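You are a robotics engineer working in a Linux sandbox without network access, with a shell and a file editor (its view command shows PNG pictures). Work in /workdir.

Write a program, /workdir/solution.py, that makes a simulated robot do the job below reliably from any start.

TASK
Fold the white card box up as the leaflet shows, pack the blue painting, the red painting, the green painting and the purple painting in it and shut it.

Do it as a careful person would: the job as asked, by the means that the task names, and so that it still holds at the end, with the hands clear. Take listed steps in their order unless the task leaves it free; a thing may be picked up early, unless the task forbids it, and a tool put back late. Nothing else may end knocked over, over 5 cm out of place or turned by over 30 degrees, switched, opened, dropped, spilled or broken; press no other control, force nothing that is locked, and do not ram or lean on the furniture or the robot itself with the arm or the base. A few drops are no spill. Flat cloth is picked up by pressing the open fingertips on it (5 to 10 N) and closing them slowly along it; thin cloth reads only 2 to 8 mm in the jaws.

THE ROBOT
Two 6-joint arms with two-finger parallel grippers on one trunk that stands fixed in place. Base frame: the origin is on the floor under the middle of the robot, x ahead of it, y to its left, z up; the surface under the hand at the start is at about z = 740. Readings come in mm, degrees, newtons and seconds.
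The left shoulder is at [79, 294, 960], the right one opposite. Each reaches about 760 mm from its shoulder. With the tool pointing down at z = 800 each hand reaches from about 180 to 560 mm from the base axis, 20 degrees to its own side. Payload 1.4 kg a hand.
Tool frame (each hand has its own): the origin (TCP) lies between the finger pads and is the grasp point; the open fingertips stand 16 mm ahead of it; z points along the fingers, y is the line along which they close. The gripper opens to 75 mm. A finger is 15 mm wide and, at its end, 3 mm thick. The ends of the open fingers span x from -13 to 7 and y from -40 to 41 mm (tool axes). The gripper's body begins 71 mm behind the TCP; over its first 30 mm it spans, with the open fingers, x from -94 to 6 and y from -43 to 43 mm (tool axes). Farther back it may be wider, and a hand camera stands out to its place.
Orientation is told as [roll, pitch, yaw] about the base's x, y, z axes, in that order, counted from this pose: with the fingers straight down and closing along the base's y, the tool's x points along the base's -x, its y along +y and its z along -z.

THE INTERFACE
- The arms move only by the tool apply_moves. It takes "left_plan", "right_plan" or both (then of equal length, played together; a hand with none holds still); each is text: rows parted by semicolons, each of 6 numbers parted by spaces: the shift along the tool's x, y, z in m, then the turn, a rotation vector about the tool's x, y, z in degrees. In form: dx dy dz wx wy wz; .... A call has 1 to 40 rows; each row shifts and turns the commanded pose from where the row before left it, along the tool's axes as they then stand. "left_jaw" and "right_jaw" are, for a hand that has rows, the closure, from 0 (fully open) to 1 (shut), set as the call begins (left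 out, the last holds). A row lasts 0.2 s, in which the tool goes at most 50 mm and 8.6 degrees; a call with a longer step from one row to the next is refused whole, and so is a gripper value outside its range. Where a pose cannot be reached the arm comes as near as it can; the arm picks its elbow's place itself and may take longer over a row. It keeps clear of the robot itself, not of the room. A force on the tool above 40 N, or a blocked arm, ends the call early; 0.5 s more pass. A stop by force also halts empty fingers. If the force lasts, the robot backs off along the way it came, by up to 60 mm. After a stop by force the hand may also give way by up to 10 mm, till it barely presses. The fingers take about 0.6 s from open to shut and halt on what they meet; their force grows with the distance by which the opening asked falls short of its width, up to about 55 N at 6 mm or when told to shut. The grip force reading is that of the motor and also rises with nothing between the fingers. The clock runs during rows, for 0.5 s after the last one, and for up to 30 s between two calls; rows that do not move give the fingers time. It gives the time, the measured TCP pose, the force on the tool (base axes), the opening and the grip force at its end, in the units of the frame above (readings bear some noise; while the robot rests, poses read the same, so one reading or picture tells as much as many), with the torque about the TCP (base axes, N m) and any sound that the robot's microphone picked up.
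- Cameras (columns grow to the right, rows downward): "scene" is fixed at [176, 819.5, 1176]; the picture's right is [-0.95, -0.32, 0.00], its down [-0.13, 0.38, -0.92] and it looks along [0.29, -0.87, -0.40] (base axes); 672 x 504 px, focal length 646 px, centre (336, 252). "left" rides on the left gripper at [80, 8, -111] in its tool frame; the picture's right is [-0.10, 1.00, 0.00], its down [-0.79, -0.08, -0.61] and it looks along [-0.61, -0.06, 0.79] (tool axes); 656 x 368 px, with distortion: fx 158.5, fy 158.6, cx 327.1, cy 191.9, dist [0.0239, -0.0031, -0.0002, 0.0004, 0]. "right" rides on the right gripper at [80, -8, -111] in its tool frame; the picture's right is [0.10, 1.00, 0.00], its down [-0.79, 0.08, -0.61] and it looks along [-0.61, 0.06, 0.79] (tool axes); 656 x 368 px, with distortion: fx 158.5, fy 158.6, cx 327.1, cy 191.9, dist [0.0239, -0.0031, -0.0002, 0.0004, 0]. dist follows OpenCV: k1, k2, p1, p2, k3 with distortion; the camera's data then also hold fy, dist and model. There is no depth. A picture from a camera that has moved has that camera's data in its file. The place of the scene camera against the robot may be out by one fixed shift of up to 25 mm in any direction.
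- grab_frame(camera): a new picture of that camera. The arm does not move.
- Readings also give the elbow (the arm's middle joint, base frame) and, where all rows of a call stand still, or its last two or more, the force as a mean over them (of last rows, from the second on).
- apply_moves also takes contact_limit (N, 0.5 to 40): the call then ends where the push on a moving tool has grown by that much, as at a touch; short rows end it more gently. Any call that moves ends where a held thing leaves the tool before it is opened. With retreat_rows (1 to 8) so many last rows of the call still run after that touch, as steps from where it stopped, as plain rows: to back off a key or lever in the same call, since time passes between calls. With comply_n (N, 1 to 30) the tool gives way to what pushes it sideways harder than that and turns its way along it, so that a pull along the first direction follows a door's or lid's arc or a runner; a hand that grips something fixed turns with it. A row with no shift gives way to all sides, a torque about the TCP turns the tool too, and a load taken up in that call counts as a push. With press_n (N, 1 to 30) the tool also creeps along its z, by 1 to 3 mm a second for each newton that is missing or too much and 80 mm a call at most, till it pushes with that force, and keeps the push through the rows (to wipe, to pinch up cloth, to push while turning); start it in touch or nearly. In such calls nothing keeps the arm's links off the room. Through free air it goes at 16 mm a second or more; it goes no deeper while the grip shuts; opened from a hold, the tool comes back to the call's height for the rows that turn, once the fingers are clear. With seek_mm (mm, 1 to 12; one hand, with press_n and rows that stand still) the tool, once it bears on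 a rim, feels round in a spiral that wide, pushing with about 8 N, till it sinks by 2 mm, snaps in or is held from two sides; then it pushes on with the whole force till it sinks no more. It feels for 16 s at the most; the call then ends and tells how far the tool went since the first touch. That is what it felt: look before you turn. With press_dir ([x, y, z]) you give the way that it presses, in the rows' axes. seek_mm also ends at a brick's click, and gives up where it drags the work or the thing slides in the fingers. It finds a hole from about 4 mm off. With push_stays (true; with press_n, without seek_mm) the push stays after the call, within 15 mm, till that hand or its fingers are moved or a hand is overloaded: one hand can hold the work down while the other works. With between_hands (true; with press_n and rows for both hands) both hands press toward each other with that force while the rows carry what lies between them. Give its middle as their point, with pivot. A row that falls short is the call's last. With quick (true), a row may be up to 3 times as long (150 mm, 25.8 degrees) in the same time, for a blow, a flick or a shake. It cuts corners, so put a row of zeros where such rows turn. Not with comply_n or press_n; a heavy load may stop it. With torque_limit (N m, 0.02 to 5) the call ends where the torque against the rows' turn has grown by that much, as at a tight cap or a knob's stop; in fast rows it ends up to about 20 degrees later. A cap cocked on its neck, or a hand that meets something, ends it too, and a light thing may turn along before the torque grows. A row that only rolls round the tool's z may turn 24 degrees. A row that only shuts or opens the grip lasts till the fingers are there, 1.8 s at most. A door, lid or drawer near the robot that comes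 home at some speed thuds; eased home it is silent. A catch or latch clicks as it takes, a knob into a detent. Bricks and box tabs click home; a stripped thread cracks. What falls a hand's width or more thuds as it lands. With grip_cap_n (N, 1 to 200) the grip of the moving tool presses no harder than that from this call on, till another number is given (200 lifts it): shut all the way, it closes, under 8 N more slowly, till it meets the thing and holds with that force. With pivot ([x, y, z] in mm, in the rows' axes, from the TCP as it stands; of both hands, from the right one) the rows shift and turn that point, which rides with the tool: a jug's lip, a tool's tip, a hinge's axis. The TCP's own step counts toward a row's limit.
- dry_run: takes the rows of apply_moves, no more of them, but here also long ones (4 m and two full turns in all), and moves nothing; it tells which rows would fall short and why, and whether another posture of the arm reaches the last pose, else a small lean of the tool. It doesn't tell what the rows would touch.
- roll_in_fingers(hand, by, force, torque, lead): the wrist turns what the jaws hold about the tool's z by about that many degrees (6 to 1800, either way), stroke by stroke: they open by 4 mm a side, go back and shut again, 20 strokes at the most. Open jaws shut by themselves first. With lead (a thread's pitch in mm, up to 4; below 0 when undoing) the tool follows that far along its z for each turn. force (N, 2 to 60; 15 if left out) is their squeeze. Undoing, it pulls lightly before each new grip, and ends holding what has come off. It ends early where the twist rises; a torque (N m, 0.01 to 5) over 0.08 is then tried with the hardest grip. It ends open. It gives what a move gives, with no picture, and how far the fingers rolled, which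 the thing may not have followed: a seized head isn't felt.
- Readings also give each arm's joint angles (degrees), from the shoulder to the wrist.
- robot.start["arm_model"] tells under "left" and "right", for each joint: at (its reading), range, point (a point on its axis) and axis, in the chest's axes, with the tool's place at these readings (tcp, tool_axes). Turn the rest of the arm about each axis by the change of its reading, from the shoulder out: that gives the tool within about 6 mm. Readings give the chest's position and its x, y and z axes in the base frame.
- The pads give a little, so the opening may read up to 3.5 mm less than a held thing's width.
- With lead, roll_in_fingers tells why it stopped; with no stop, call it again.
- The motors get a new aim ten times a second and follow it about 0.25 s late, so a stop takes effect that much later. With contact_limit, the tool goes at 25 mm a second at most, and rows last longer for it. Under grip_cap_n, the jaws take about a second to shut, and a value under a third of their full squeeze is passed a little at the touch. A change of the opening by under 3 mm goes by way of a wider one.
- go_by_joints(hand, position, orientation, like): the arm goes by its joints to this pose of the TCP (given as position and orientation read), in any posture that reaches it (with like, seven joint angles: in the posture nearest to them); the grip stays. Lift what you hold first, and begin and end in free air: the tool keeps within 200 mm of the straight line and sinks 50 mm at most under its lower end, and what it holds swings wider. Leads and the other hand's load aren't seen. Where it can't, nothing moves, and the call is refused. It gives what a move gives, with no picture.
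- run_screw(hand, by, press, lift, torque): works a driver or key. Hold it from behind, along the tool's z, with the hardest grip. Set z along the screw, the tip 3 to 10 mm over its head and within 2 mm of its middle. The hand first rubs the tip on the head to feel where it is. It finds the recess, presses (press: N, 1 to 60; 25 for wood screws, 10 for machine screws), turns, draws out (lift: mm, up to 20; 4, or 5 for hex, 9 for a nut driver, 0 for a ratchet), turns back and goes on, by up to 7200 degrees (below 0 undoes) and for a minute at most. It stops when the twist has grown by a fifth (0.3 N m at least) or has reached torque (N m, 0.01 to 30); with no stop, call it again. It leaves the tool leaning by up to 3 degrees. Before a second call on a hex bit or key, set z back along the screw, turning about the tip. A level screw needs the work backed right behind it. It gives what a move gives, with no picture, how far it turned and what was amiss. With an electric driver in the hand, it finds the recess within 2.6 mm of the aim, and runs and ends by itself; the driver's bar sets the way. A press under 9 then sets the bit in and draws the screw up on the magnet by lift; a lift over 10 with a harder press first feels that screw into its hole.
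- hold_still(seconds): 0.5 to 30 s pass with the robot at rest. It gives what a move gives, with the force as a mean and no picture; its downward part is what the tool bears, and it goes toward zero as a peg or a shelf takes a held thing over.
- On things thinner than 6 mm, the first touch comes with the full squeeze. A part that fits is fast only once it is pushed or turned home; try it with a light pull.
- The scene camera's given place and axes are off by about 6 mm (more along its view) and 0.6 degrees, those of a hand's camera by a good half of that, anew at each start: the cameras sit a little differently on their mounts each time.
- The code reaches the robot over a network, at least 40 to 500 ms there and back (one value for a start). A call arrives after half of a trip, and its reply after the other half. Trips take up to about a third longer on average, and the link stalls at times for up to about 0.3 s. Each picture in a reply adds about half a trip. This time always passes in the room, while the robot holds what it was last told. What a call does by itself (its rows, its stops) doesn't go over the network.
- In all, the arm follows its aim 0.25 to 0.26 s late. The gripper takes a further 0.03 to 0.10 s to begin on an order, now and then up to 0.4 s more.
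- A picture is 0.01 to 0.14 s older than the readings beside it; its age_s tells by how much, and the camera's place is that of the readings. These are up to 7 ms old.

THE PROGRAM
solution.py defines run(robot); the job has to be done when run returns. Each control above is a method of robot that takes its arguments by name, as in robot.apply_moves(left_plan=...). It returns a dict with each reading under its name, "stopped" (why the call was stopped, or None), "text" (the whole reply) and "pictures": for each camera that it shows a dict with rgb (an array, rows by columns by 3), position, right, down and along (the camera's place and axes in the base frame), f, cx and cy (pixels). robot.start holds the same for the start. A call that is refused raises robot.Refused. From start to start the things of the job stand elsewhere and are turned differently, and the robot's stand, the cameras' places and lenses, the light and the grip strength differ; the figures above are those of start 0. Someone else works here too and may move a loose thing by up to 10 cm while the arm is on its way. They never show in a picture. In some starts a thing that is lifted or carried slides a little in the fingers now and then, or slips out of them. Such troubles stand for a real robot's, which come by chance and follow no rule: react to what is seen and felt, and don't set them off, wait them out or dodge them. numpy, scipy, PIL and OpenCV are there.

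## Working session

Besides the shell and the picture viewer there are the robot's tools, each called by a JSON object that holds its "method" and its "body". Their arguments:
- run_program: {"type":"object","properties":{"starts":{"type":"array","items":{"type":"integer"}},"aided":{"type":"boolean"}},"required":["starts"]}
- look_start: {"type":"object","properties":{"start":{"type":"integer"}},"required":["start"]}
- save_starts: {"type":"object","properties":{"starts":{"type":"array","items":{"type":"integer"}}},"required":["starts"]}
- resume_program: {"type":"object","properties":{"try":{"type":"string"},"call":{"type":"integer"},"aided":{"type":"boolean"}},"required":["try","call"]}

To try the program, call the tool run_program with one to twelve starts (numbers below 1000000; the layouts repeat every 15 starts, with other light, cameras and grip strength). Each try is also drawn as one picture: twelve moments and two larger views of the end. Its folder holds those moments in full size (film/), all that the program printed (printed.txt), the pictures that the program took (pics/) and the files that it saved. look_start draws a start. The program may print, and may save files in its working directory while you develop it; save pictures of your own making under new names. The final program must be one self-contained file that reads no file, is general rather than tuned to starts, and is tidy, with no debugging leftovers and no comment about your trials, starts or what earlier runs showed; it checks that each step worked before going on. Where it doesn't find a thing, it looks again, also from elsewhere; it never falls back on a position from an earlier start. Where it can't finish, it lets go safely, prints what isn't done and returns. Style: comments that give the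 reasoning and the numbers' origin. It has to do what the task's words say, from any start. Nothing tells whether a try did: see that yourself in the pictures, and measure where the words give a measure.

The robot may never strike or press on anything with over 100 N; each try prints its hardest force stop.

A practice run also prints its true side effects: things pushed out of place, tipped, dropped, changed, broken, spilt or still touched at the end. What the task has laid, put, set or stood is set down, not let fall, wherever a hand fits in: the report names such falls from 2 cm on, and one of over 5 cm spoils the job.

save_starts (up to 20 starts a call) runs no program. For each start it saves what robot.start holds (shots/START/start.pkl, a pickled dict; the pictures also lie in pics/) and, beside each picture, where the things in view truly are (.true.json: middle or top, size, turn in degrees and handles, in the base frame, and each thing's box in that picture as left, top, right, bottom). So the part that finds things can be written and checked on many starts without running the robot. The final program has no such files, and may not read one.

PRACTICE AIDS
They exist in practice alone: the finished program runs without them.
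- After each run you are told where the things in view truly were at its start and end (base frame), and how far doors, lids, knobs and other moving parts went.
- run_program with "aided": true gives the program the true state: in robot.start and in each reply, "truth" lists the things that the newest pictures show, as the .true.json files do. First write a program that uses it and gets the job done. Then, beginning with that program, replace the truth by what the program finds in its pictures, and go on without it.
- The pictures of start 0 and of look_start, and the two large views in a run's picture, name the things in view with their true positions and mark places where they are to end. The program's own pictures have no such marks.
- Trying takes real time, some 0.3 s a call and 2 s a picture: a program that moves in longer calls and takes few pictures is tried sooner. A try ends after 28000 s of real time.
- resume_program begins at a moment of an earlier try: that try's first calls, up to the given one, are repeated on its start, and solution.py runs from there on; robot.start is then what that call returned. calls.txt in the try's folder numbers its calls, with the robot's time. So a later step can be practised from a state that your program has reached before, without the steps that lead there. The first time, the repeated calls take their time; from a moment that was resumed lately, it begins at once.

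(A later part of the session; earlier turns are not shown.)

```bash
cd /workdir/dev; cat p_core.py p_arm.py
```

```text
import collections
import functools
import itertools

import numpy as np
import cv2
from scipy.optimize import least_squares
from scipy.spatial import ConvexHull
from scipy.spatial.distance import cdist
from scipy.spatial.transform import Rotation as Ro

HANDS = ('left', 'right')
TABLE = 740.0
X, Y, Z = np.eye(3)


def rot(axis, deg):
    axis = np.asarray(axis, float)
    return cv2.Rodrigues(axis / np.linalg.norm(axis) * np.radians(deg))[0]


def rotvec(R):
    return np.degrees(Ro.from_matrix(R).as_rotvec())


def tf(R=None, p=None):
    T = np.eye(4)
    if R is not None:
        T[:3, :3] = R
    if p is not None:
        T[:3, 3] = p
    return T


def inv(T):
    return tf(T[:3, :3].T, -T[:3, :3].T @ T[:3, 3])


def ap(T, P):
    return np.asarray(P, float) @ T[:3, :3].T + T[:3, 3]


def about(axis, deg, point):
    R = rot(axis, deg)
    point = np.asarray(point, float)
    return tf(R, point - R @ point)


def shifted(T, d):
    return tf(T[:3, :3], T[:3, 3] + np.asarray(d, float))


def blend(A, B, t):
    w = Ro.from_matrix(A[:3, :3].T @ B[:3, :3]).as_rotvec()
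    return tf(A[:3, :3] @ cv2.Rodrigues(w * t)[0], A[:3, 3] * (1 - t) + B[:3, 3] * t)


def wrap(a):
    return (a + 180.0) % 360.0 - 180.0


DOWN = np.diag([-1.0, 1.0, -1.0])
SIGN = {'left': -1.0, 'right': 1.0}
HOME = np.array([[0.0, 0, 1], [0, 1, 0], [-1, 0, 0]])
LIMITS = np.array([[-148, 173], [-88, 118], [2, 175], [-88, 88], [2, 178], [-118, 118.0]])
UPPER, FORE, WRIST = 264.0, np.array([245.0, 60.0]), 74.0
TIP = 15.5
WRIST_TO_TIP = np.array([44.0, 0.0, 166.3 + TIP])


def arm_base(hand):
    return np.array([60.0, -300.0 * SIGN[hand], 960.0])


def link_frames(hand, q):
    """The frames of upper arm, forearm, the two wrist links and the fingertips, for six joint angles."""
    s = SIGN[hand]
    R1 = rot(Z, s * q[0])
    R2 = R1 @ rot(Y, q[1])
    R3 = R2 @ rot(Y, q[2] - 90)
    R4 = R3 @ rot(Y, q[3])
    R5 = R4 @ rot(Z, -s * (q[4] - 90))
    R = R5 @ rot(X, s * q[5]) @ HOME
    shoulder = arm_base(hand) + R1 @ [20, 0, 0]
    elbow = shoulder + R2 @ [0, 0, UPPER]
    fourth = elbow + R3 @ [FORE[0], 0, FORE[1]]
    wrist = fourth + R4 @ [WRIST, 0, 0]
    return np.array([tf(R2, shoulder), tf(R3, elbow), tf(R4, fourth), tf(R5, wrist), tf(R, wrist + R @ WRIST_TO_TIP)])


def forward(hand, q):
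    """The fingertips' pose, and each joint's point and axis."""
    s, F = SIGN[hand], link_frames(hand, q)
    across = F[0, :3, 1]
    return F[4], np.array([arm_base(hand), *F[[0, 1, 2, 3, 3], :3, 3]]), np.array([s * Z, across, across, across, -s * F[2, :3, 2], s * F[3, :3, 0]])


def inverse(hand, T):
    """Joint angles (elbow up) for a tool pose, and the least room (degrees) left to a joint's end."""
    s = SIGN[hand]
    w = T[:3, 3] - T[:3, :3] @ WRIST_TO_TIP - arm_base(hand)
    yaw = np.degrees(np.arctan2(w[1], w[0]))
    M = rot(Z, -yaw) @ T[:3, :3] @ HOME.T
    side = np.degrees(np.arcsin(np.clip(M[1, 0], -1, 1)))
    pitch = np.degrees(np.arctan2(-M[2, 0], M[0, 0]))
    if pitch < -90:
        pitch += 360
    roll = np.degrees(np.arctan2(-M[1, 2], M[1, 1]))
    r = np.hypot(w[0], w[1]) - 20 - WRIST * np.cos(np.radians(pitch))
    h = w[2] + WRIST * np.sin(np.radians(pitch))
    d, fore = np.hypot(r, h), np.hypot(*FORE)
    bend = np.degrees(np.arccos(np.clip((d * d - UPPER ** 2 - fore ** 2) / (2 * UPPER * fore), -1, 1)))
    lean = np.degrees(np.arctan2(r, h) - np.arctan2(fore * np.sin(np.radians(bend)), UPPER + fore * np.cos(np.radians(bend))))
    elbow = bend + np.degrees(np.arctan2(FORE[1], FORE[0]))
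    q = np.array([s * yaw, lean, elbow, pitch - lean - elbow + 90, 90 - s * side, s * roll])
    room = min((q - LIMITS[:, 0]).min(), (LIMITS[:, 1] - q).min(), bend - 15 - max(0, d - UPPER - fore))
    return q, room


def read_pose(reply, hand):
    R = Ro.from_euler('xyz', reply[hand + '_orientation'], degrees=True).as_matrix() @ DOWN
    return tf(R, reply[hand + '_position'] + TIP * R[:, 2])


def tool(p, yaw=0.0, pitch=0.0, roll=0.0):
    """pitch > 0: fingers point forward (away from the camera's side); roll > 0: fingers point to the left."""
    return tf(rot(Z, yaw) @ rot(Y, -pitch) @ rot(X, roll) @ DOWN, p)


def hand_parts(gap):
    """Points on the outline of each finger, of the gripper's body and of its camera."""
    fingers = [[(x, side * (gap / 2 + t * (3 + 0.3 * d)), -d) for d in (0, 8, 16, 24, 32, 40, 45, 50, 55, 70) for t in (0, 1)
                for x in np.linspace(max(-95, -6 - d - 2.3 * max(0, d - 40)), 6, 2 + d // 7)] for side in (-1, 1)]
    body = [(x, y, z) for x in range(-94, 7, 20) for y in (-50, 0, 50) for z in (-62, -87, -117, -150, -200)]
    camera = [(x, y, z) for x in (70, 105) for y in (-20, 20) for z in (-100, -135)]
    return [np.array(part, float) for part in (*fingers, body, camera)]


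# ---------------------------------------------------------------- the arms

STIFFNESS = np.array([80, 80, 80, 10, 10, 10]) * np.pi / 180
DEAD_BAND = np.array([0.28, 0.68, 0.55, 0.38, 0.4, 0.38])
BACKLASH = np.array([0.125, 0.03, 0.02, 0.03, 0.04, 0.03])
SAG = np.array([0, 0.04, 0.1, 0.4, 0.5, 0.5])
PLAY = np.array([0, 0, 0, 0.06, 0.06, 0.06])


class Trouble(Exception):
    """A step of the job did not work."""


class Moved(Exception):
    """A thing is not where it was when the step was planned."""


def jacobian(hand, q):
    T, points, axes = forward(hand, q)
    return np.vstack([np.cross(axes, T[:3, 3] - points).T * np.pi / 180, axes.T])


def weight_torque(hand, q):
    T, P, A = forward(hand, q)
    masses = np.array([0, 1.5, 1.0, 0.45, 0.4, 0.8])
    centres = np.array([P[0], (P[1] + P[2]) / 2, (P[2] + P[3]) / 2, (P[3] + P[4]) / 2, P[4], ap(T, [-35, 0, -105])])
    lever = np.cumsum((masses[:, None] * centres)[::-1], 0)[::-1] - np.cumsum(masses[::-1])[::-1, None] * P
    return -9.81e-3 * (A[:, 0] * lever[:, 1] - A[:, 1] * lever[:, 0])


class Arm:
    """What is known of one arm: its calibration, what it was told and where it has got to."""

    def __init__(self, hand, start):
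        self.hand = hand
        self.errors = np.zeros(12)
        self.told = read_pose(start, hand)
        view = View(start['pictures'][hand])
        self.mount, self.tint = inv(self.told) @ view.pose, view.tint
        self.band, self.bias, self.trim = DEAD_BAND.copy(), np.zeros(6), np.zeros(6)
        self.way, self.slack, self.push = np.zeros(6), np.zeros(6), np.zeros(6)
        self.q = inverse(hand, self.told)[0]
        self.read(start)
        self.aim, self.sure = self.q.copy(), True

    def read(self, reply):
        q = inverse(self.hand, read_pose(reply, self.hand))[0]
        self.slack = np.clip(self.slack + (q - self.q) / 0.25, -1, 1)
        self.q = q
        self.force = np.array(reply[self.hand + '_wrist_force'], float)
        self.torque = np.array(reply[self.hand + '_torque'], float)
        self.width = reply[self.hand + '_gripper_width']

    def halt(self, moved):
        """After a stop the controller may aim at the measured pose; the force reading tells whether it does."""
        lag = inverse(self.hand, self.told)[0] - self.q
        felt = self.effort(self.q, -np.r_[self.force, 1000 * self.torque]) / STIFFNESS
        if moved or np.linalg.norm((lag - felt) * STIFFNESS) > np.linalg.norm(felt * STIFFNESS) + 1:
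            self.told, self.aim = forward(self.hand, self.q + felt * (np.linalg.norm(self.force) > 6))[0], self.q.copy()
            self.push, self.trim = np.zeros(6), np.zeros(6)
        self.sure = False

    def effort(self, q, push):
        """The joint torques that make the fingertips exert a force (N) and a moment (N mm)."""
        J = jacobian(self.hand, q)
        return J[:3].T @ push[:3] * (0.18 / np.pi) + J[3:].T @ push[3:] / 1000

    def give(self, q, slack, effort):
        torque = weight_torque(self.hand, q) - effort
        return SAG * torque + PLAY * np.tanh(torque / 0.1) - BACKLASH * slack

    def stand(self, errors):
        base = tf(None, arm_base(self.hand))
        return nudge(base, errors[6:]) @ inv(base)

    def model(self, links, errors):
        return self.stand(errors) @ forward(self.hand, links + errors[:6])[0]

    @property
    def links(self):
        lag = inverse(self.hand, self.told)[0] - self.q - self.bias
        return self.q + self.give(self.q, self.slack, STIFFNESS * (lag - np.clip(lag, -self.band, self.band)))

    @property
    def pose(self):
        return self.model(self.links, self.errors)

    @property
    def goal(self):
        return self.model(self.aim + self.give(self.aim, self.way, self.effort(self.aim, self.push)), self.errors)

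    def joints(self, G, push=np.zeros(6)):
        """The joint readings at which the fingertips truly are at G, and the room left to the joints' ends."""
        q, room = inverse(self.hand, inv(self.stand(self.errors)) @ G)
        q = q - self.errors[:6]
        q = q - self.give(q, self.way, self.effort(q, push))
        return q, min(room, (q - LIMITS[:, 0]).min(), (LIMITS[:, 1] - q).min())

    def room(self, G):
        """Degrees to spare at G; 3 mm from the trunk count as one."""
        q, room = self.joints(G)
        return min(room, trunk_room(self.hand, q) / 3 - 3)

    def bearable(self, q, push, stuck=False):
        """The push, cut down (sideways first) to what the controller lets pass, if need be with the arm `stuck` where it is.

        It calls the arm blocked once the command lies 80 mm (50 mm and 4 mm a newton under load, 150 mm at most) or 28 degrees of a joint beyond it.
        """
        pushes = push * np.clip(np.linspace(0, 2, 81)[:, None] - [1, 1, 0, 1, 1, 1], 0, 1)
        turn = self.effort(q, pushes.T).T / STIFFNESS + stuck * (q - self.q)
        lag = np.linalg.norm(turn @ jacobian(self.hand, q)[:3].T, axis=1)
        fits = (lag < np.clip(30 + 4 * np.linalg.norm(pushes[:, :3], axis=1), 62, 128) + 8 * stuck) & (np.abs(turn).max(1) < 25)
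        return pushes[np.flatnonzero(fits).max(initial=0)]

    def hardest(self, G):
        return self.bearable(self.joints(G)[0], np.r_[40 * Z, 0, 0, 0])[2]

    def order(self, q, push):
        """The pose to command so that the joints come to rest at q while the fingertips exert `push`."""
        free = q + self.effort(q, push) / STIFFNESS
        self.way = np.clip(self.way + (free - self.aim - self.effort(self.aim, self.push) / STIFFNESS) / 0.12, -1, 1)
        self.aim, self.push = q, push
        q = np.clip(free + self.band * self.way + self.bias + self.trim, LIMITS[:, 0] + 1.5, LIMITS[:, 1] - 1.5)
        q[2] = max(q[2], 24.0)
        return forward(self.hand, q)[0]

    def learn(self):
        """After a long free move, what is left of the error tunes the friction and weight terms."""
        error = np.clip(self.aim - self.q + self.trim, -0.6, 0.6)
        self.band = np.clip(self.band + 0.12 * error * self.way, 0.6 * DEAD_BAND, 1.6 * DEAD_BAND)
        self.bias = np.clip(self.bias + 0.2 * error, -0.8, 0.8)


def row(A, B):
    D = inv(A @ tf(None, -TIP * Z)) @ B @ tf(None, -TIP * Z)
    return D[:3, 3], rotvec(D[:3, :3])


# Balls (link, x, y, z, radius) that cover an arm with the margin that its controller keeps, as dry_run tells it.
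BALLS = np.array([(0, 0, 0, 264, 50), (0, 0, 0, 204, 52), (1, 16, 0, 60, 80), (1, 120, 0, 60, 28), (1, 175, 0, 60, 30), (1, 229, 0, 62, 45),
                  (1, 252, 0, 62, 45), (2, 22, 0, 0, 42), (2, 84, 0, 46, 25), (2, 55, 0, 71, 30), (3, -10, 0, 5, 29), (3, 5, 0, 72, 30),
                  (4, -45, 0, -164, 30), (4, -45, 0, -110, 40), (4, 82, 0, -128, 26), (4, 43, 0, -140, 12), (4, -45, 0, -60, 25)]
                 + [(4, x, side * y, z, r) for side in (1, -1) for x, y, z, r in ((3, 55, -76, 10), (-45, 52, -80, 13), (-85, 53, -76, 12), (-15, 36, -20, 15))], float)


def balls(hand, q):
    F = link_frames(hand, q)[BALLS[:, 0].astype(int)]
    return np.einsum('kij,kj->ki', F[:, :3, :3], BALLS[:, 1:4]) + F[:, :3, 3]


def apart(joints):
    """The least room between the two arms at these joint angles."""
    return (cdist(*(balls(hand, joints[hand]) for hand in HANDS)) - BALLS[:, 4] - BALLS[:, 4:]).min()


def trunk_room(hand, q):
    """The room between an arm and the robot's pedestal, which is guarded out to x = 160, |y| = 250, z = 870."""
    P = balls(hand, q)
    beyond = np.c_[P[:, 0], np.abs(P[:, 1]), P[:, 2]] - [160, 250, 870]
    return (np.linalg.norm(np.maximum(beyond, 0), axis=1) + np.minimum(beyond.max(1), 0) - BALLS[:, 4]).min()


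def hand_room(T, gap, panels):
    """How far the hand at T stays from these panels."""
    P, least = ap(T, np.vstack(hand_parts(gap))), 50.0
    for into, low, high in panels:
        Q = ap(into, P)
        least = min(least, np.linalg.norm(Q - np.clip(Q, low, high), axis=1).min())
    return least


def waypoint(w):
    """A pose, or a pose with a force or with a force and a moment, as (pose, push)."""
    return (w[0], np.r_[w[1], 0, 0, 0][:6]) if isinstance(w, tuple) else (w, np.zeros(6))


def other(hand):
    return HANDS[1 - HANDS.index(hand)]


HEIGHTS = TABLE + np.array([75, 110, 150, 190, 220])
PARK = {hand: tool([290, -380 * SIGN[hand], 920], 30 * SIGN[hand]) for hand in HANDS}


class Rig:
    """Both arms, moved in true poses of the point between their fingertips."""

    def __init__(self, robot):
        self.robot = robot
        self.arms = {hand: Arm(hand, robot.start) for hand in HANDS}
        self.heard = ''

    def __getitem__(self, hand):
        return self.arms[hand]

    def play(self, plans, jaws=None, **options):
        """Runs lists of (joint angles, push), one for each row."""
        count = max(len(plan) for plan in plans.values())
        orders = {h: [self[h].told] + [self[h].order(*plan[min(i, len(plan) - 1)]) for i in range(count)] for h, plan in plans.items()}
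        steps = []
        for i in range(count):
            n = int(np.ceil(max(max(np.linalg.norm(d) / 48, np.linalg.norm(w) / 8.3, 1e-6) for d, w in (row(*o[i:i + 2]) for o in orders.values()))))
            steps += [{h: blend(o[i], o[i + 1], (k + 1) / n) for h, o in orders.items()} for k in range(n)]
        for first in range(0, len(steps), 40):
            call = dict(options)
            for hand in plans:
                poses = [self[hand].told] + [step[hand] for step in steps[first:first + 40]]
                call[hand + '_plan'] = ';'.join('%.6f %.6f %.6f %.4f %.4f %.4f' % (*d / 1000, *w) for d, w in map(row, poses, poses[1:]))
                if jaws and hand in jaws:
                    call[hand + '_jaw'] = float(np.clip(1 - jaws[hand] / 75.0, 0, 1))
            reply = self.robot.apply_moves(**call)
            self.heard += reply['text']
            for hand, arm in self.arms.items():
                arm.told = steps[first:first + 40][-1].get(hand, arm.told)
                arm.read(reply)
            if reply['stopped'] or 'out of reach' in reply['text']:
                for hand, arm in self.arms.items():
                    arm.halt(hand in plans)
                raise Trouble(reply['stopped'] or 'a place is out of reach')

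    def move(self, paths, jaws=None, mm=10.0, deg=5.0, rest=0, **options):
        """Straight lines through each hand's waypoints: poses, or pairs of a pose and the push there."""
        paths = {h: [waypoint(w) for w in (p if isinstance(p, list) else [p])] for h, p in paths.items()}
        plans = {h: [] for h in paths}
        here = {h: (self[h].goal, self[h].push) for h in paths}
        for i in range(max(len(p) for p in paths.values())):
            there = {h: p[min(i, len(p) - 1)] for h, p in paths.items()}
            n = int(np.ceil(max(max(np.linalg.norm(there[h][0][:3, 3] - here[h][0][:3, 3]) / mm, 1e-6,
                                    np.linalg.norm(rotvec(here[h][0][:3, :3].T @ there[h][0][:3, :3])) / deg,
                                    np.linalg.norm(there[h][1][:3] - here[h][1][:3]) / 2.5) for h in paths)))
            for h in paths:
                for t in np.arange(1, n + 1) / n:
                    push = here[h][1] * (1 - t) + there[h][1] * t
                    q, room = self[h].joints(blend(here[h][0], there[h][0], t), push)
                    if room < -4:
                        raise Trouble('a place is out of the %s arm\'s reach' % h)
                    plans[h].append((q, self[h].bearable(q, push)))
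            here = there
        self.play({h: plan + plan[-1:] * rest for h, plan in plans.items()}, jaws, **options)

    def lifted(self, hand, T, height):
        return T if T[2, 3] >= height else self.reachable(hand, shifted(T, Z * (height - T[2, 3])), room=0)

    def crossing(self, at, goals, over, count):
        """The joint angles at which the hands cross from `at` to the goals, no lower than `over`."""
        ends = [{h: self[h].joints(self.lifted(h, T, over))[0] for h, T in poses.items()} for poses in (at, {**at, **goals})]
        return [{h: ends[0][h] * (1 - t) + ends[1][h] * t for h in at} for t in np.linspace(0, 1, count)]

    def travel(self, goals, jaws=None, panels=()):
        """Flies the hands over the standing panels: together, in turn, or with one parked first, whichever keeps them apart."""
        def gap(stages):
            at, least = {h: self[h].goal for h in HANDS}, np.inf
            for stage in stages:
                least = min(least, *(apart(q) + 25 * abs(k / 6 - 1) ** 3 for k, q in enumerate(self.crossing(at, stage, HEIGHTS[0], 13))))
                at.update(stage)
            return least

        def clears(stage, over):
            way = self.crossing({h: self[h].goal for h in stage}, stage, over, 11)
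            return all(hand_room(self[h].model(q[h], self[h].errors), 75, panels) > 18 for q in way for h in stage)
        final = {**{h: self[h].goal for h in HANDS}, **goals}
        ways = [[goals]] + [[{h: goals[h]} for h in order if h in goals] for order in (HANDS, HANDS[::-1])]
        ways += [[{a: PARK[a]}, {b: final[b]}, {a: final[a]}] for a, b in (HANDS, HANDS[::-1])]
        for stage in max(ways, key=lambda stages: min(gap(stages), 30) - len(stages)):
            over = next((over for over in HEIGHTS if clears(stage, over)), HEIGHTS[-1])
            self.fly(stage, {h: w for h, w in (jaws or {}).items() if h in stage}, over)

    def fly(self, goals, jaws=None, over=None):
        """Through free air by the joints; with `over`, by way of that height above both ends."""
        legs = {}
        for hand, G in goals.items():
            arm = self[hand]
            arm.trim = np.zeros(6)
            ends = [arm.goal, G]
            if over:
                ends[1:1] = [self.lifted(hand, T, over) for T in ends]
            legs[hand] = [arm.aim] + [arm.joints(T)[0] for T in ends[1:]]
            if arm.joints(G)[1] < -4:
                raise Trouble('a place is out of the %s arm\'s reach' % hand)
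        plans = {hand: [] for hand in goals}
        for i in range(3 if over else 1):
            n = int(np.ceil(max(np.max(np.abs(leg[i + 1] - leg[i]) / [4, 4, 5, 7, 7, 8]) for leg in legs.values()))) + 1
            for hand, leg in legs.items():
                ease = [1 - (1 - t) ** 1.4 if i == (2 if over else 0) else t for t in np.arange(1, n + 1) / n]
                plans[hand] += [(leg[i] + (leg[i + 1] - leg[i]) * t, np.zeros(6)) for t in ease]
        self.play(plans, jaws)
        for hand in goals:
            arm = self[hand]
            if not arm.sure:
                turn = Ro.from_matrix(arm.told[:3, :3] @ DOWN).as_euler('xyz', degrees=True)
                arm.read(self.robot.go_by_joints(hand=hand, position=ap(arm.told, -TIP * Z).tolist(), orientation=turn.tolist()))
                arm.sure = True
            arm.learn()

    def settle(self, *hands, within=1.0, tries=4):
        """Works off the error that friction has left, in free air."""
        for _ in range(tries):
            off = [h for h in hands if np.linalg.norm(self[h].pose[:3, 3] - self[h].goal[:3, 3]) > within]
            if not off:
                break
            for hand in off:
                arm = self[hand]
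                error = arm.aim - arm.q
                wrong = np.abs(error) * np.linalg.norm(jacobian(hand, arm.q)[:3], axis=0) > 0.45 * within
                turned = wrong & (error * arm.way < 0)
                arm.trim = np.clip(arm.trim + np.where(turned, -0.25 * arm.band * np.sign(error), 0.8 * error * wrong), -1.5, 1.5)
                arm.way = np.where(wrong, np.sign(error), arm.way)
            self.play({h: [(self[h].aim, self[h].push)] for h in off})

    def look(self, hand):
        picture, arm = self.robot.grab_frame(camera=hand)['pictures'][hand], self[hand]
        return View(picture, arm.tint, arm.pose @ arm.mount, [(each.pose, each.width) for each in self.arms.values()])

    def reachable(self, hand, G, beside=None, room=5):
        """G, drawn toward the arm and leant outward until the joints have room, and so has the other arm if it is at `beside`."""
        arm, out = self[hand], (G[:3, 3] - arm_base(hand)) * [1, 1, 0]
        out /= np.linalg.norm(out)
        for k in range(30):
            T = shifted(about(np.cross(out, Z), min(2.0 * k, 40), G[:3, 3]) @ G, -3.0 * k * out)
            q, spare = arm.joints(T)
            if spare >= room and (beside is None or apart({hand: q, other(hand): self[other(hand)].joints(beside)[0]}) > 20):
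                return T
        return G
```

```bash
cd /workdir/dev; sed -n 1,260p p_fold.py
```

```text
# ---------------------------------------------------------------- folding

def unit(deg):
    return np.array([np.cos(np.radians(deg)), 0.0, np.sin(np.radians(deg))])


def on_lid(wall, lid, r):
    """A point on the outside of the lid, r beyond its crease (r < 0: on the back wall), in the frame of the back wall's crease."""
    slope = wall + lid * (r > 0)
    return CARD / 2 * (Z + unit(slope - 90)) + 43.3 * unit(wall) + r * unit(slope)


def behind(wall):
    """Where shut fingertips touch the back wall's outside, just under its top."""
    return CARD / 2 * Z + 39 * unit(wall) + np.interp(wall, [40, 80], [6, 4]) * unit(wall - 90)


class Station:
    """A hand at work across a crease. Its frame has x outward over the flat panel, y along the crease and z up."""

    def __init__(self, arm, frame, gap, flip, pitch=0.0):
        self.arm, self.frame, self.gap, self.flip, self.pitch = arm, frame, gap, flip, pitch

    def pose(self, p, lean=0.0, finger=1.0):
        """The outer (1) or inner (-1) fingertip at p, the fingers pointing inward by `lean` degrees."""
        R = rot(Y, lean) @ rot(Z, 90 + 180 * self.flip) @ rot(Y, -self.pitch) @ DOWN
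        corner = 6.0 * np.clip(self.pitch / 5, -1, 1)
        return self.frame @ tf(R, p - R @ [corner, (1 if self.flip else -1) * finger * self.gap / 2, 0])

    def tip(self, finger=1.0):
        corner = 6.0 * np.clip(self.pitch / 5, -1, 1)
        return ap(inv(self.frame) @ self.arm.pose, [corner, (1 if self.flip else -1) * finger * self.gap / 2, 0])

    def at(self, p, lean=0.0, push=(0, 0, 0), finger=1.0):
        T = self.pose(np.asarray(p, float), lean, finger)
        force = self.frame[:3, :3] @ push
        return T, np.r_[force, np.cross(ap(self.frame, p) - T[:3, 3], force)]


def station(arm, frame, gap, places, pitch=0.0):
    """The way round, and the least change of pitch, at which the arm reaches all these (place, lean)."""
    def merit(s):
        room = min(arm.room(s.pose(np.array(p, float), *rest)) for p, *rest in places)
        return min(room, 10) - 0.1 * abs(s.pitch - pitch) + 0.01 * min(room, 40)
    return max((Station(arm, frame, gap, flip, p) for flip in (False, True) for p in range(-10, 36, 5)), key=merit)


SIDES, WINGS, EARS, HEELS = ((name + 'R', name + 'L') for name in ('side', 'wing', 'ear', 'heel'))
LOOKOUTS = [{hand: tool([x, -y * SIGN[hand], TABLE + 150], turn * SIGN[hand], pitch) for hand in HANDS}
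            for x, y, turn, pitch in ((350, 270, 0, 0), (540, 250, 0, 15), (430, 110, 20, 5), (480, 370, -15, 10), (300, 200, 0, -15))]
OVERVIEWS = [(-10, 90, 35), (60, 110, 80), (-70, 130, 10)]


def gone(A, B, reach):
    """How far a thing of this reach has gone from one pose to the other, at its worst end."""
    return np.linalg.norm(A[:2, 3] - B[:2, 3]) + reach * np.radians(abs(wrap(yaw_of(A) - yaw_of(B))))


class Bench:
    """What is known of the box and the paintings, and the looks that keep it true."""

    def __init__(self, robot):
        self.rig = Rig(robot)
        self.B, self.angles, self.unsure, self.hidden = None, dict.fromkeys(CREASES, 0.0), [], ()
        self.paintings, self.packed, self.held, self.cracked, self.tries = {}, [], None, set(), collections.Counter()

    def calibrate(self):
        for lookout in (None, *LOOKOUTS):
            if lookout:
                self.rig.travel(lookout)
            view, C, support = max(((view, *find_blank(view)) for view in map(self.rig.look, HANDS)), key=lambda sighting: sighting[2])
            if support:
                self.B = survey(self.rig, level_pose(view.pose, C))
                return
        raise Trouble('the flat box is not to be seen')

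    def travel(self, goals, jaws=None):
        self.rig.travel(goals, jaws, self.standing())

    def expect(self, **angles):
        """Notes where the work in hand should leave these creases; the next look tells where it has."""
        self.angles.update(angles)
        self.unsure.append(tuple(angles))
        self.tries.update(list(angles))
        self.cracked -= set(angles)

    def gapes(self, name):
        """Whether a fingertip fits under the panel's edge."""
        return name in self.cracked or self.angles[name] > 10

    def look(self):
        """Finds the box and its unsure creases, from where the hands are or else from above. Tells whether the hands have stayed."""
        found = False
        for k, overview in enumerate((None, *OVERVIEWS)):
            if overview:
                self.look_down(*overview)
            fit = track([self.rig.look(hand) for hand in HANDS], self.B, self.angles, self.unsure, self.hidden)
            if fit.found > 50 and fit.share > 0.6 and fit.doubt < 2.5:
                known = {name: fit.angles[name] for name in CREASES if fit.shows(name, self.angles[name])}
                self.B, self.angles, found = fit.B, {**self.angles, **known}, True
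                self.unsure = [group for group in self.unsure if not set(group) <= set(known)]
                if not self.unsure:
                    break
        self.unsure = []
        if not found:
            raise Trouble('the box is not to be seen')
        return k == 0

    def look_down(self, ahead, aside, turn):
        if self.held:
            self.let_go()
        F = placed(self.B, self.angles)
        rims = {name: ap(T, rim) for name, T, rim in zip(NAMES, F, RIMS)}
        middle = np.mean([rims[name].mean(0) for name in ['floor'] + [group[0] for group in self.unsure]], 0)
        height = max(TABLE + 115, max(rim[:, 2].max() for rim in rims.values()) + 30)
        goals = {}
        for hand in HANDS:
            G = tool([middle[0] + ahead, middle[1] - aside * SIGN[hand], height], turn * SIGN[hand], 5)
            goals[hand] = self.rig.reachable(hand, G, goals.get(other(hand)))
        self.travel(goals, dict.fromkeys(HANDS, 75))

    def approach(self, goals, jaws):
        """Flies to poses that were planned for the box, and makes sure from there that it is still where it was."""
        planned = self.B
        self.travel(goals, jaws)
        stayed = self.look()
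        if gone(planned, self.B, 150) > 4.5:
            raise Moved
        if not stayed:
            self.travel(goals, jaws)

    def under(self, P):
        """The height of what a painting at P lies on: the bench, the tray's floor or a packed painting."""
        if (np.abs(ap(inv(self.B), P[:3, 3])[:2]) > [90, 68]).any():
            return TABLE
        return max([TABLE + CARD] + [self.paintings[name][2, 3] + PAINTING[2] for name in self.packed if gone(P, self.paintings[name], 0) < 35])

    def notice(self, colours):
        """Notes those of these paintings that the hands' cameras see well."""
        views = [self.rig.look(hand) for hand in HANDS]
        for colour in colours:
            quality, P, view = max(((*find_painting(view, colour), view) for view in views), key=lambda sighting: sighting[0])
            if quality > 0.2 and self.under(P) > TABLE:
                quality, P = find_painting(view, colour, self.under(P), P[:2, 3], (60, 60))
            if quality > 0.5:
                self.paintings[colour] = P

    def seek(self, colour):
        """Looks for a painting from where the hands are and then from each lookout, noting any other one that is missing."""
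        for lookout in (None, *LOOKOUTS):
            if colour in self.paintings:
                break
            if lookout:
                self.travel(lookout, dict.fromkeys(HANDS, 75))
            self.notice(set(HUES) - set(self.paintings))
        if colour not in self.paintings:
            raise Trouble('the %s painting is not to be seen' % colour)
        return self.paintings[colour]

    def crease(self, name, along=0.0):
        parent, point, axis = PANELS[name][:3]
        flat = tf(np.array([np.cross(Z, axis), -axis, Z]).T, np.array([*point, 0]) + np.abs(axis) * along)
        return self.B @ frames(self.angles)[parent] @ flat

    def spots(self, frame, across, along):
        """A grid of places in a crease's frame, in the floor's coordinates."""
        return [ap(inv(self.B) @ frame, [u, v, 0])[:2] for u in across for v in along]

    def nearer(self, frame):
        """The hand on whose side the frame's x points."""
        return 'left' if frame[1, 0] > 0 else 'right'

    def standing(self, coming=()):
        """For each panel that stands up, now or at one of the `coming` sets of angles: the move into its frame, and its bounds there."""
        out = {}
        for change in ({}, *coming):
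            for name, F in frames({**self.angles, **change}).items():
                outline = np.array(PANELS[name][3])
                if ap(F, np.c_[outline, 0 * outline[:, 0]])[:, 2].max() > 15:
                    out[name, F.tobytes()] = (inv(self.B @ F), np.r_[outline.min(0), CARD / 2], np.r_[outline.max(0), CARD / 2])
        return list(out.values())

    def let_go(self):
        holder, T, push = self.held
        self.held = None
        self.rig.move({holder: [(T, 0.1 * push), shifted(T, 8 * Z), shifted(T, 20 * Z)]}, mm=5)
        self.rig.move({holder: shifted(T, 70 * Z)}, mm=15)

    def back_off(self):
        """Takes the load off the hands, opens what they may grip and draws them out along their fingers."""
        self.held = None
        poses = {hand: self.rig[hand].pose for hand in HANDS}
        self.rig.move(poses, {hand: min(75, self.rig[hand].width + 14) for hand in HANDS}, rest=1, grip_cap_n=200)
        self.rig.move({hand: self.rig.reachable(hand, T @ tf(None, -Z * np.clip(TABLE + 120 - T[2, 3], 0, 70))) for hand, T in poses.items()})


class Folder(Bench):
    """The ways in which the two hands work the card."""

    def stance(self, hand, poses, busy, force, coming):
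        """Of these poses for a pressing hand, the one with most room to the other arm on its way, the joints' ends and the walls."""
        arm, worker, push, panels = self.rig[hand], self.rig[other(hand)], -force * np.r_[Z, 0, 0, 0], self.standing(coming)
        busy = [(worker.joints(T)[0], effort) for T, effort in map(waypoint, busy)]
        busy = np.vstack([balls(worker.hand, q + share * worker.effort(q, effort) / STIFFNESS) for q, effort in busy for share in {0, effort.any()}])
        radii = BALLS[:, 4:] + np.resize(BALLS[:, 4], len(busy))

        def merit(T):
            q, room = arm.joints(T)
            if room < 3:
                return room - 100
            told, (raised, spare) = q + arm.effort(q, push) / STIFFNESS, arm.joints(shifted(T, 70 * Z))
            gaps = [(cdist(balls(hand, j), busy) - radii).min() for j in (q, told, raised)]
            room = min(room, spare, inverse(hand, forward(hand, told)[0])[1])
            least = min(*gaps, 3 * room, trunk_room(hand, told), trunk_room(hand, raised), 45, 25 + 100 * (arm.hardest(T) / force - 1))
            return min(least, 3 * hand_room(T, 0, panels) - 6) + 10 * -T[2, 2]
        T = max(poses, key=merit)
        return shifted(T, Z * (6 * abs(T[2, 0]) + 3 * abs(T[2, 1])))

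    def bear_down(self, hand, T, force):
        force = min(force, self.rig[hand].hardest(T))
        push = -force * np.r_[Z, 0, 0, 0]
        self.rig.move({hand: [shifted(T, 20 * Z), shifted(T, 3 * Z)]}, mm=9)
        self.rig.move({hand: [(T, push * 2 / force), (T, push)]}, mm=3)
        self.held = (hand, T, push)

    def begin(self, hand, gap, path, spots, force=20.0, coming=()):
        """Brings a hand to the start of its path, and presses the other one's shut fingers on one of the spots."""
        holder = other(hand)
        tilts = [np.eye(3)] + [rot(rot(Z, a + yaw_of(self.B)) @ X, lean) for a in range(0, 360, 45) for lean in (15, 28)]
        heading = np.degrees(np.arctan2(*(self.B[:3, 3] - arm_base(holder))[1::-1]))
        T = self.stance(holder, (tf(tilt @ rot(Z, heading + turn) @ DOWN, ap(self.B, [*spot, CARD])) for spot in spots for turn in range(-90, 91, 30) for tilt in tilts), path, force, coming)
        self.approach({hand: path[0], holder: shifted(T, 60 * Z)}, {hand: gap, holder: 0})
        self.bear_down(holder, T, force)

    def work(self, hand, path, jaws=None, **options):
        """Moves one hand while the other leans against half of its sideways push."""
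        path = path if isinstance(path, list) else [path]
        holder, T, push = self.held
        return self.rig.move({hand: path, holder: [(T, push - np.r_[0.5 * w[1][:2], 0, 0, 0, 0]) for w in path]}, None if jaws is None else {hand: jaws}, **options)

    def sweep(self, s, place, need, start, end):
        """Pushes a panel round its crease, aiming a short stride ahead of the fingertip and as hard as it takes.

        For the angle a, place(a) gives the tip's place and the hand's lean, and need(a) the expected force. Returns the angle reached.
        """
        a, extra, tries = start, np.zeros(3), 0
        while a < end - 5 and tries < 4:
            aim = min(end, a + np.interp(a, [10, 70], [13, 20]))
            p, lean = place(aim)
            T, push = s.at(p, lean, need((a + aim) / 2) + extra)
            self.work(s.arm.hand, (T, s.arm.bearable(s.arm.joints(T)[0], push, stuck=True)), mm=5, deg=4, rest=1)
            tip = s.tip()
            passed = [b for b in np.arange(start, aim + 40) if (tip - place(b)[0]) @ need(b) >= 0]
            reached = max(passed, default=start)
            extra = (0.5 if reached > a + 8 else 0.9) * extra + [0.14, 0, 0.3] * (p - tip) + (reached <= a + 2) * unit(a + 90)
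            a, tries = (reached, 0) if reached > a + 2 else (a, tries + 1)
        return a
```

```bash
cd /workdir/dev; sed -n 260,500p p_fold.py
```

```text
    def crack(self, name, opposite, edge, width, along=0.0, top=33.0, squeeze=8.0):
        """Holds one panel flat and lifts the edge of the opposite one, so that the card between turns up."""
        frame, reach, lean = self.crease(opposite, along), edge + width, 8
        hand = self.nearer(frame)

        def arc(a, squeeze, out=0.0):
            return s.at((reach + out) * unit(a) - width * X, lean, min(a / 15, 1) * 250 / reach * unit(a + 90) - squeeze * unit(a))
        s = station(self.rig[hand], frame, 45, [((edge + 10, 0, 0), lean), (reach * unit(top) - width * X, lean)])
        self.begin(hand, s.gap, [s.pose([edge + 9, 0, 50], lean), arc(0, squeeze), arc(top, squeeze)], self.spots(frame, [-width - 0.4 * edge], [0]), 16)
        self.rig.move({hand: [s.at([edge + 9, 0, 20], lean), s.at([edge + 9, 0, 5], lean)]}, mm=9)
        self.rig.move({hand: s.at([edge + 9, 0, 0], lean, -2.5 * Z)}, mm=3)
        self.work(hand, s.at([edge, 0, 0], lean, -4 * Z - 4 * X), mm=3, rest=1)
        self.work(hand, s.at([edge, 0, 0], lean, -4 * Z - squeeze * X), mm=3)
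        reached = 0.0
        for a, pace in ((0.06, 3), (0.3, 7), (0.52, 8), (0.75, 8), (1, 8)):
            self.work(hand, arc(a * top, squeeze), mm=pace)
            x, _, z = s.tip() + width * X
            if np.hypot(x, z) < reach - 18:
                self.work(hand, s.at((x - width, 0, z + 15), lean), mm=10)
                break
            reached = np.degrees(np.arctan2(z, x))
        else:
            self.work(hand, [arc(0.7 * top, squeeze), arc(0.4 * top, squeeze), arc(0.35 * top, 0, 3), arc(0.35 * top, 0, 16)], mm=10)
        self.let_go()
        if reached < 22:
            raise Trouble('the card slipped off the fingertip')
        self.angles[name] = 6.0
        self.cracked.add(name)

    def fold(self, name, edge, strength, end, spots, along=0.0, lean=22.0):
        """Scoops up a cracked panel and presses it over to `end` degrees."""
        frame, first = self.crease(name, along), self.angles[name]
        hand = self.nearer(frame)

        def ramp(a):
            """The panel's edge rides up the finger's pad. The tip stays low, where the panel cannot give way all at once."""
            return CARD / 2 * (Z - unit(a + 90)) + edge * unit(a) - np.interp(a, [5, 22, 55], [3, 4.5, edge - 15]) * unit(58), 32

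        def place(a):
            return CARD / 2 * (Z - unit(a + 90)) + np.interp(a, [100, 130], [edge - 11, edge - 9]) * unit(a), np.interp(a, [55, 80], [32, lean])

        def need(a):
            return strength * unit(np.interp(a, [55, 180], [150, 260]))
        s = station(self.rig[hand], frame, 30, [((edge + 9, 0, 0), 32), place(end)])
        above = s.pose([edge + 9, 0, 50], 32) if first < 45 else s.pose(place(first)[0] + [14, 0, 40], lean)
        self.begin(hand, s.gap, [above, s.at(*place(90), need(90)), s.at(*place(end), 1.5 * need(end)), s.pose(place(0.45 * end)[0] + [10, 0, 40], lean)], spots)
        self.expect(**{name: 0.6 * end - 8})
        if first < 45:
            self.rig.move({hand: [s.at([edge + 9, 0, 20], 32), s.at([edge + 9, 0, 5], 32)]}, mm=9)
            self.rig.move({hand: s.at([edge + 9, 0, 1.5], 32, -1.5 * Z)}, mm=3)
            self.work(hand, s.at([edge - 3, 0, 1.5], 32, -strength * X - Z), mm=3.5, rest=1)
            if self.sweep(s, ramp, lambda a: 1.8 * strength * unit(np.interp(a, [15, 35], [152, 166])), 8, 55) < 40:
                raise Trouble('the fingertip did not get under the card')
            self.work(hand, [s.at(*ramp(55), need(55)), s.at(*place(60), need(60))], mm=4)
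        else:
            self.work(hand, s.at(place(first)[0] + 14 * X, lean), mm=8)
        reached = self.sweep(s, place, need, max(first, 60), end)
        if reached > 160:
            self.work(hand, s.at(*place(end), 3 * need(end)), rest=1)
        back = [s.at(*place(a), 0.5 * need(a) * max(0, 1 - k / 3)) for k, a in enumerate(np.arange(reached - 18, 0.45 * reached, -18))]
        p = place(0.45 * reached)[0]
        self.work(hand, back + [s.at(p, lean), s.at(p + 40 * Z + 10 * X, lean)], mm=7)
        self.let_go()

    def tuck(self, name, end=164.0):
        """Grips an ear and turns it about its crease until it nearly meets its side wall."""
        side, (_, y), axis = PANELS[name][:3]
        frame = self.crease(side)
        hand, r = self.nearer(frame), 44 if name in EARS else 41
        way = np.sign(y * frame[:3, 1] @ self.B[:3, 1])
        s = Station(self.rig[hand], frame, 0, way < 0, 15)
        flat, wall = s.pose(np.array([2.0, way * (abs(y) + r), 23]), 4), self.B @ frames({side: 86})[side]

        def turned(e):
            return wall @ about(axis, e, [0, y, CARD / 2]) @ inv(wall) @ flat
        first = self.angles[name]
        spots = self.spots(frame, [-125, -150], -way * np.array([0, 35])) + self.spots(frame, [-125, -150, -170], -way * np.array([-140, 105, 140]))
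        self.begin(hand, 30, [shifted(turned(first), 45 * Z)] + [turned(e) for e in np.linspace(first, end, 9)] + [turned(92) @ tf(None, -50 * Z)], spots, 15)
        self.expect(**{name: 0.6 * end - 13})
        self.rig.move({hand: turned(first)}, mm=9)
        self.rig.move({hand: turned(first)}, {hand: 0}, rest=3, grip_cap_n=25)
        self.rig.move({hand: [turned(e) for e in np.linspace(first, end, 12)[1:]]}, mm=8, deg=7.5, rest=2)
        self.rig.move({hand: [turned(e) for e in np.linspace(end, 92, 6)[1:]]}, mm=8, deg=7.5)
        self.drop_wall(hand, turned(92))
        self.let_go()

    def take_wall(self, s, moves=(), spots=None):
        """Grips the wall at a station, with the other hand holding one of the spots if any are given; returns the hand's pose."""
        hand, G = s.arm.hand, s.pose(np.array([2 + s.gap / 2, 0, 18]), 4)
        if spots:
            self.begin(hand, s.gap, [shifted(G, 50 * Z)] + [M @ G for M in moves], spots)
        else:
            self.approach({hand: shifted(G, 50 * Z), other(hand): PARK[other(hand)]}, {hand: s.gap})
        self.rig.move({hand: G}, mm=8)
        self.rig.move({hand: G}, {hand: 0}, rest=4, grip_cap_n=20)
        return G

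    def handle(self, moves, hands=HANDS, sides=SIDES, along=0.0):
        """The station at a side wall from which an arm best follows these moves of the box, and its joints' room."""
        def room(s):
            G = s.pose(np.array([2 + s.gap / 2, 0, 18]), 4)
            return min(s.arm.room(T) for T in [shifted(G, 50 * Z)] + [M @ G for M in moves] + [shifted(moves[-1] @ G, 50 * Z)])
        options = [Station(self.rig[hand], self.crease(side, along), 36, flip, pitch) for hand in hands for side in sides for flip in (False, True) for pitch in (0, 12, 24)]
        s = max(options, key=lambda s: min(room(s), 25) - 0.4 * s.pitch)
        return s, room(s)

    def drop_wall(self, hand, G):
        self.rig.move({hand: G}, {hand: 30}, rest=1, grip_cap_n=200)
        self.rig.move({hand: G @ tf(None, -50 * Z)}, mm=12)

    def carry(self, target):
        """Slides the box toward the target by a side wall; only half of a wide turn if no arm reaches all the way."""
        moves = [blend(self.B, target, t) @ inv(self.B) for t in np.linspace(0, 1, 7)]
        s, room = self.handle(moves)
        if room < 5 and abs(wrap(yaw_of(target) - yaw_of(self.B))) > 30:
            return self.carry(blend(self.B, target, 0.5))
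        G, arm = self.take_wall(s), s.arm
        path = [shifted(M @ G, 6 * Z) for M in moves]
        self.rig.move({arm.hand: path}, mm=10, deg=3.5)
        self.B, aim = target, path[-1]
        for _ in range(3):
            if gone(arm.pose, path[-1], 100) < 8:
                break
            aim = slid(aim, np.clip(0.8 * np.r_[(path[-1] - arm.pose)[:2, 3], wrap(yaw_of(path[-1]) - yaw_of(arm.pose))], -8, 8))
            self.rig.move({arm.hand: aim})
        self.B = level_pose(arm.pose, inv(target) @ path[-1])
        self.drop_wall(arm.hand, shifted(aim, -5 * Z))

    def drag(self, target):
        """Slides the flat blank to the target under a fingertip of each hand."""
        M, spot, poses = target @ inv(self.B), np.array([-12, 0, CARD]), {}
        for frame in map(self.crease, SIDES):
            hand = self.nearer(frame)
            poses[hand] = station(self.rig[hand], frame, 0, [(spot, 12), (spot + 50 * Z, 12)]).pose(spot, 12)
        self.approach({hand: shifted(T, 55 * Z) for hand, T in poses.items()}, dict.fromkeys(HANDS, 0))
        self.rig.move({hand: [shifted(T, 20 * Z), shifted(T, 4 * Z)] for hand, T in poses.items()}, mm=9)
        self.rig.move({hand: (T, -6 * Z) for hand, T in poses.items()}, mm=3)
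        ways = {hand: (M @ T - T)[:3, 3] for hand, T in poses.items()}
        self.rig.move({hand: (M @ T, 2 * ways[hand] / (np.linalg.norm(ways[hand]) + 5) - 6 * Z) for hand, T in poses.items()}, mm=7, rest=1)
        self.B = target
        self.rig.move({hand: [M @ T, shifted(M @ T, 60 * Z)] for hand, T in poses.items()}, mm=10)

    def heave(self, name, spots, hand, side, along, top=34.0):
        """Holds a panel flat at one of the spots and turns the tray up about that panel's crease, by a side wall."""
        frame = self.crease(name)
        moves = [frame @ about(Y, a, CARD / 2 * Z) @ inv(frame) for a in (0, top / 2, top)]
        G = self.take_wall(self.handle(moves, [hand], [side], along)[0], moves, spots)
        lever = np.linalg.norm(ap(inv(frame), G[:3, 3])[[0, 2]])

        def turned(a):
            M = frame @ about(Y, a, CARD / 2 * Z) @ inv(frame)
            return M @ G, (M[:3, 2] * (260 / lever + 0.4) + M[:3, :3] @ frame[:3, 0]) * min(a / 15, 1)
        self.work(hand, [turned(a * top) for a in (0.33, 0.67, 1)], mm=8, deg=3, rest=1)
        self.work(hand, [turned(a * top) for a in (0.67, 0.4)] + [(turned(0.3 * top)[0], np.zeros(3))], mm=8, deg=3)
        self.let_go()
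        self.rig.move({hand: G}, mm=6, deg=3)
        self.drop_wall(hand, G)
        self.angles[name] = 0.4 * top - 7
        self.cracked.add(name)

    def front_station(self):
        frame = self.crease('front')
        hand = self.nearer(frame)
        s = station(self.rig[hand], frame, 30, [((100, 0, 0), 15), ((0, 0, 80), 5), ((45, 0, 15), -15)])
        s.frame = shifted(frame, 8 * s.pose(np.zeros(3))[:3, 0] * [1, 1, 0])
        return s, hand

    def hold_for_front(self, s, path):
        self.begin(s.arm.hand, s.gap, path, [(x, y) for x in (-40, 0, 40) for y in (35, 50)])

    def crease_roll(self):
        """Lifts the front upright, grips its end and swings it back down, so that the wall's top creases bend; then presses them flat."""
        (s, hand), edge = self.front_station(), 91.3
        self.hold_for_front(s, [s.pose([edge + 10, 0, 50], 15), s.pose([0, 0, 80], 8), s.pose([15, 0, 58], 0), s.pose([34, 0, 3], -25, -1), s.pose([-20, 0, 50], 20, -1), s.pose([0, 0, 5], 0)])
        self.expect(front=14, top=44)
        self.rig.move({hand: [s.at([edge + 10, 0, 20], 15), s.at([edge + 10, 0, 2], 15)]}, mm=8)
        for part in ((6,), (18, 30), (42, 54), (66, 78)):
            self.work(hand, [s.at(edge * unit(a) - [2.5, 0, min(10, 4 + a / 2)], np.interp(a, [50, 90], [15, 8]), min(a / 18, 1) * 2.6 * unit(a + 90) - np.interp(a, [30, 70], [3.5, 0]) * unit(a)) for a in part], mm=6, rest=1)
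        s.gap = 16

        def bent(front, lean, force):
            return s.at(1.5 * Z + 34 * unit(front) + 1.5 * unit(front + 90), lean, force * unit(0.7 * front - 90), -1)
        self.work(hand, s.at([-8, 0, 60], 4, -3 * X, -1), s.gap, mm=6)
        self.work(hand, s.at([-6, 0, 35], 0, -2 * X, -1), mm=6)
        s.gap = 20
        self.work(hand, [bent(*p) for p in ((72, -6, 1.5), (60, -12, 4), (45, -16, 8), (30, -20, 11), (15, -24, 13), (0, -25, 15))], s.gap, mm=4, rest=1)
        s.gap = 40
        self.work(hand, [bent(10, -5, 5), bent(25, 5, 0), s.at([25, 0, 50], 15, finger=-1), s.at([35, 0, 85], 20, finger=-1)], s.gap, mm=7)

    def roll_front(self):
        """Sweeps the inner wall over with the inner fingertip, the outer finger following to back the front wall, and pinches the two."""
        s, hand = self.front_station()
        s.gap = 40

        def touch(front, bend, r=26.0):
            return 1.5 * Z + 43.2 * unit(front) + 6.5 * unit(front + min(bend - 8, 90)) + r * unit(front + bend) + np.interp(bend, [60, 120], [4.5, 1.5]) * unit(front + bend - 90)
        first = touch(self.angles['front'], self.angles['inner'] + self.angles['top']) + 18 * X
        path = [s.pose(first + 45 * Z, 20, -1), s.pose(first, 20, -1), s.pose(touch(70, 70), 20, -1), s.pose(touch(90, 170), 0, -1)]
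        if self.held:
            self.rig.move({hand: path[0]}, {hand: s.gap})
        else:
            self.hold_for_front(s, path)
        self.rig.move({hand: path[1]}, mm=9)
        bend = self.angles['top'] + self.angles['inner']
        self.angles.update(top=85, inner=95)
        self.expect(front=89.5)
        for front, least, r, lean, force, way in ((45, 52, 20, 20, 2, 185), (68, 54, 17, 20, 3.6, 200), (88, 56, 18, 22, 5, 212), (90, 69, 24, 24, 6, 226), (90, 85, 28, 22, 7, 243), (90, 103, 29, 16, 8, 255)):
            self.work(hand, s.at(touch(front, max(bend, least), r), lean, force * unit(way), -1), mm=4, rest=1)
        self.pinch_front(s, hand)

    def pinch_front(self, s, hand):
        s.gap = 32
        self.work(hand, [s.at([1.5, 0, z], lean, -8 * Z - 2.5 * X) for z, lean in ((31, 6), (25, 0))], s.gap, mm=4, rest=1)
        s.gap = 15
        self.work(hand, s.at([1.5, 0, 22], 0, -8 * Z - 2 * X), 0, mm=4, rest=3)
        if s.arm.width < 5:
            raise Trouble('the inner wall slipped out of the fingers')
        s.gap = 29
        self.work(hand, [s.at([1.5, 0, z], 0, -press * Z - X) for z, press in ((20, 7), (5, 5))], s.gap, mm=4, rest=1)
        s.gap = 9.5
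        self.work(hand, s.at([1.5, 0, 6], 0, -X), 0, mm=4, rest=3)
        self.seat_front(s, hand)

    def seat_front(self, s, hand):
        """Slides the lightly shut fingers down the wall until its tabs click, and presses them home."""
        self.rig.heard = ''
        for _ in range(4):
            self.work(hand, s.at([1.5, 0, 14], 0, 4 * Z), 0, mm=3, rest=2, grip_cap_n=9)
            self.work(hand, s.at([1.5, 0, 3], 0, -18 * Z), 0, mm=3, rest=2, grip_cap_n=18)
            if 'click' in self.rig.heard:
                break
        wall, s.gap = s.tip(0)[0], 22
        self.work(hand, [s.at([wall, 0, z], 0, finger=0) for z in (6, 60)], s.gap, mm=9, grip_cap_n=200)
        s.gap = 4
        self.work(hand, [s.at([wall - 2, 0, z], 0, -press * Z, 0) for z, press in ((56, 0), (48, 1), (46, 26))], s.gap, mm=3, rest=1)
        self.work(hand, [s.at([wall - 2, 0, z], 0, finger=0) for z in (46, 75)], mm=8)
        self.let_go()
```

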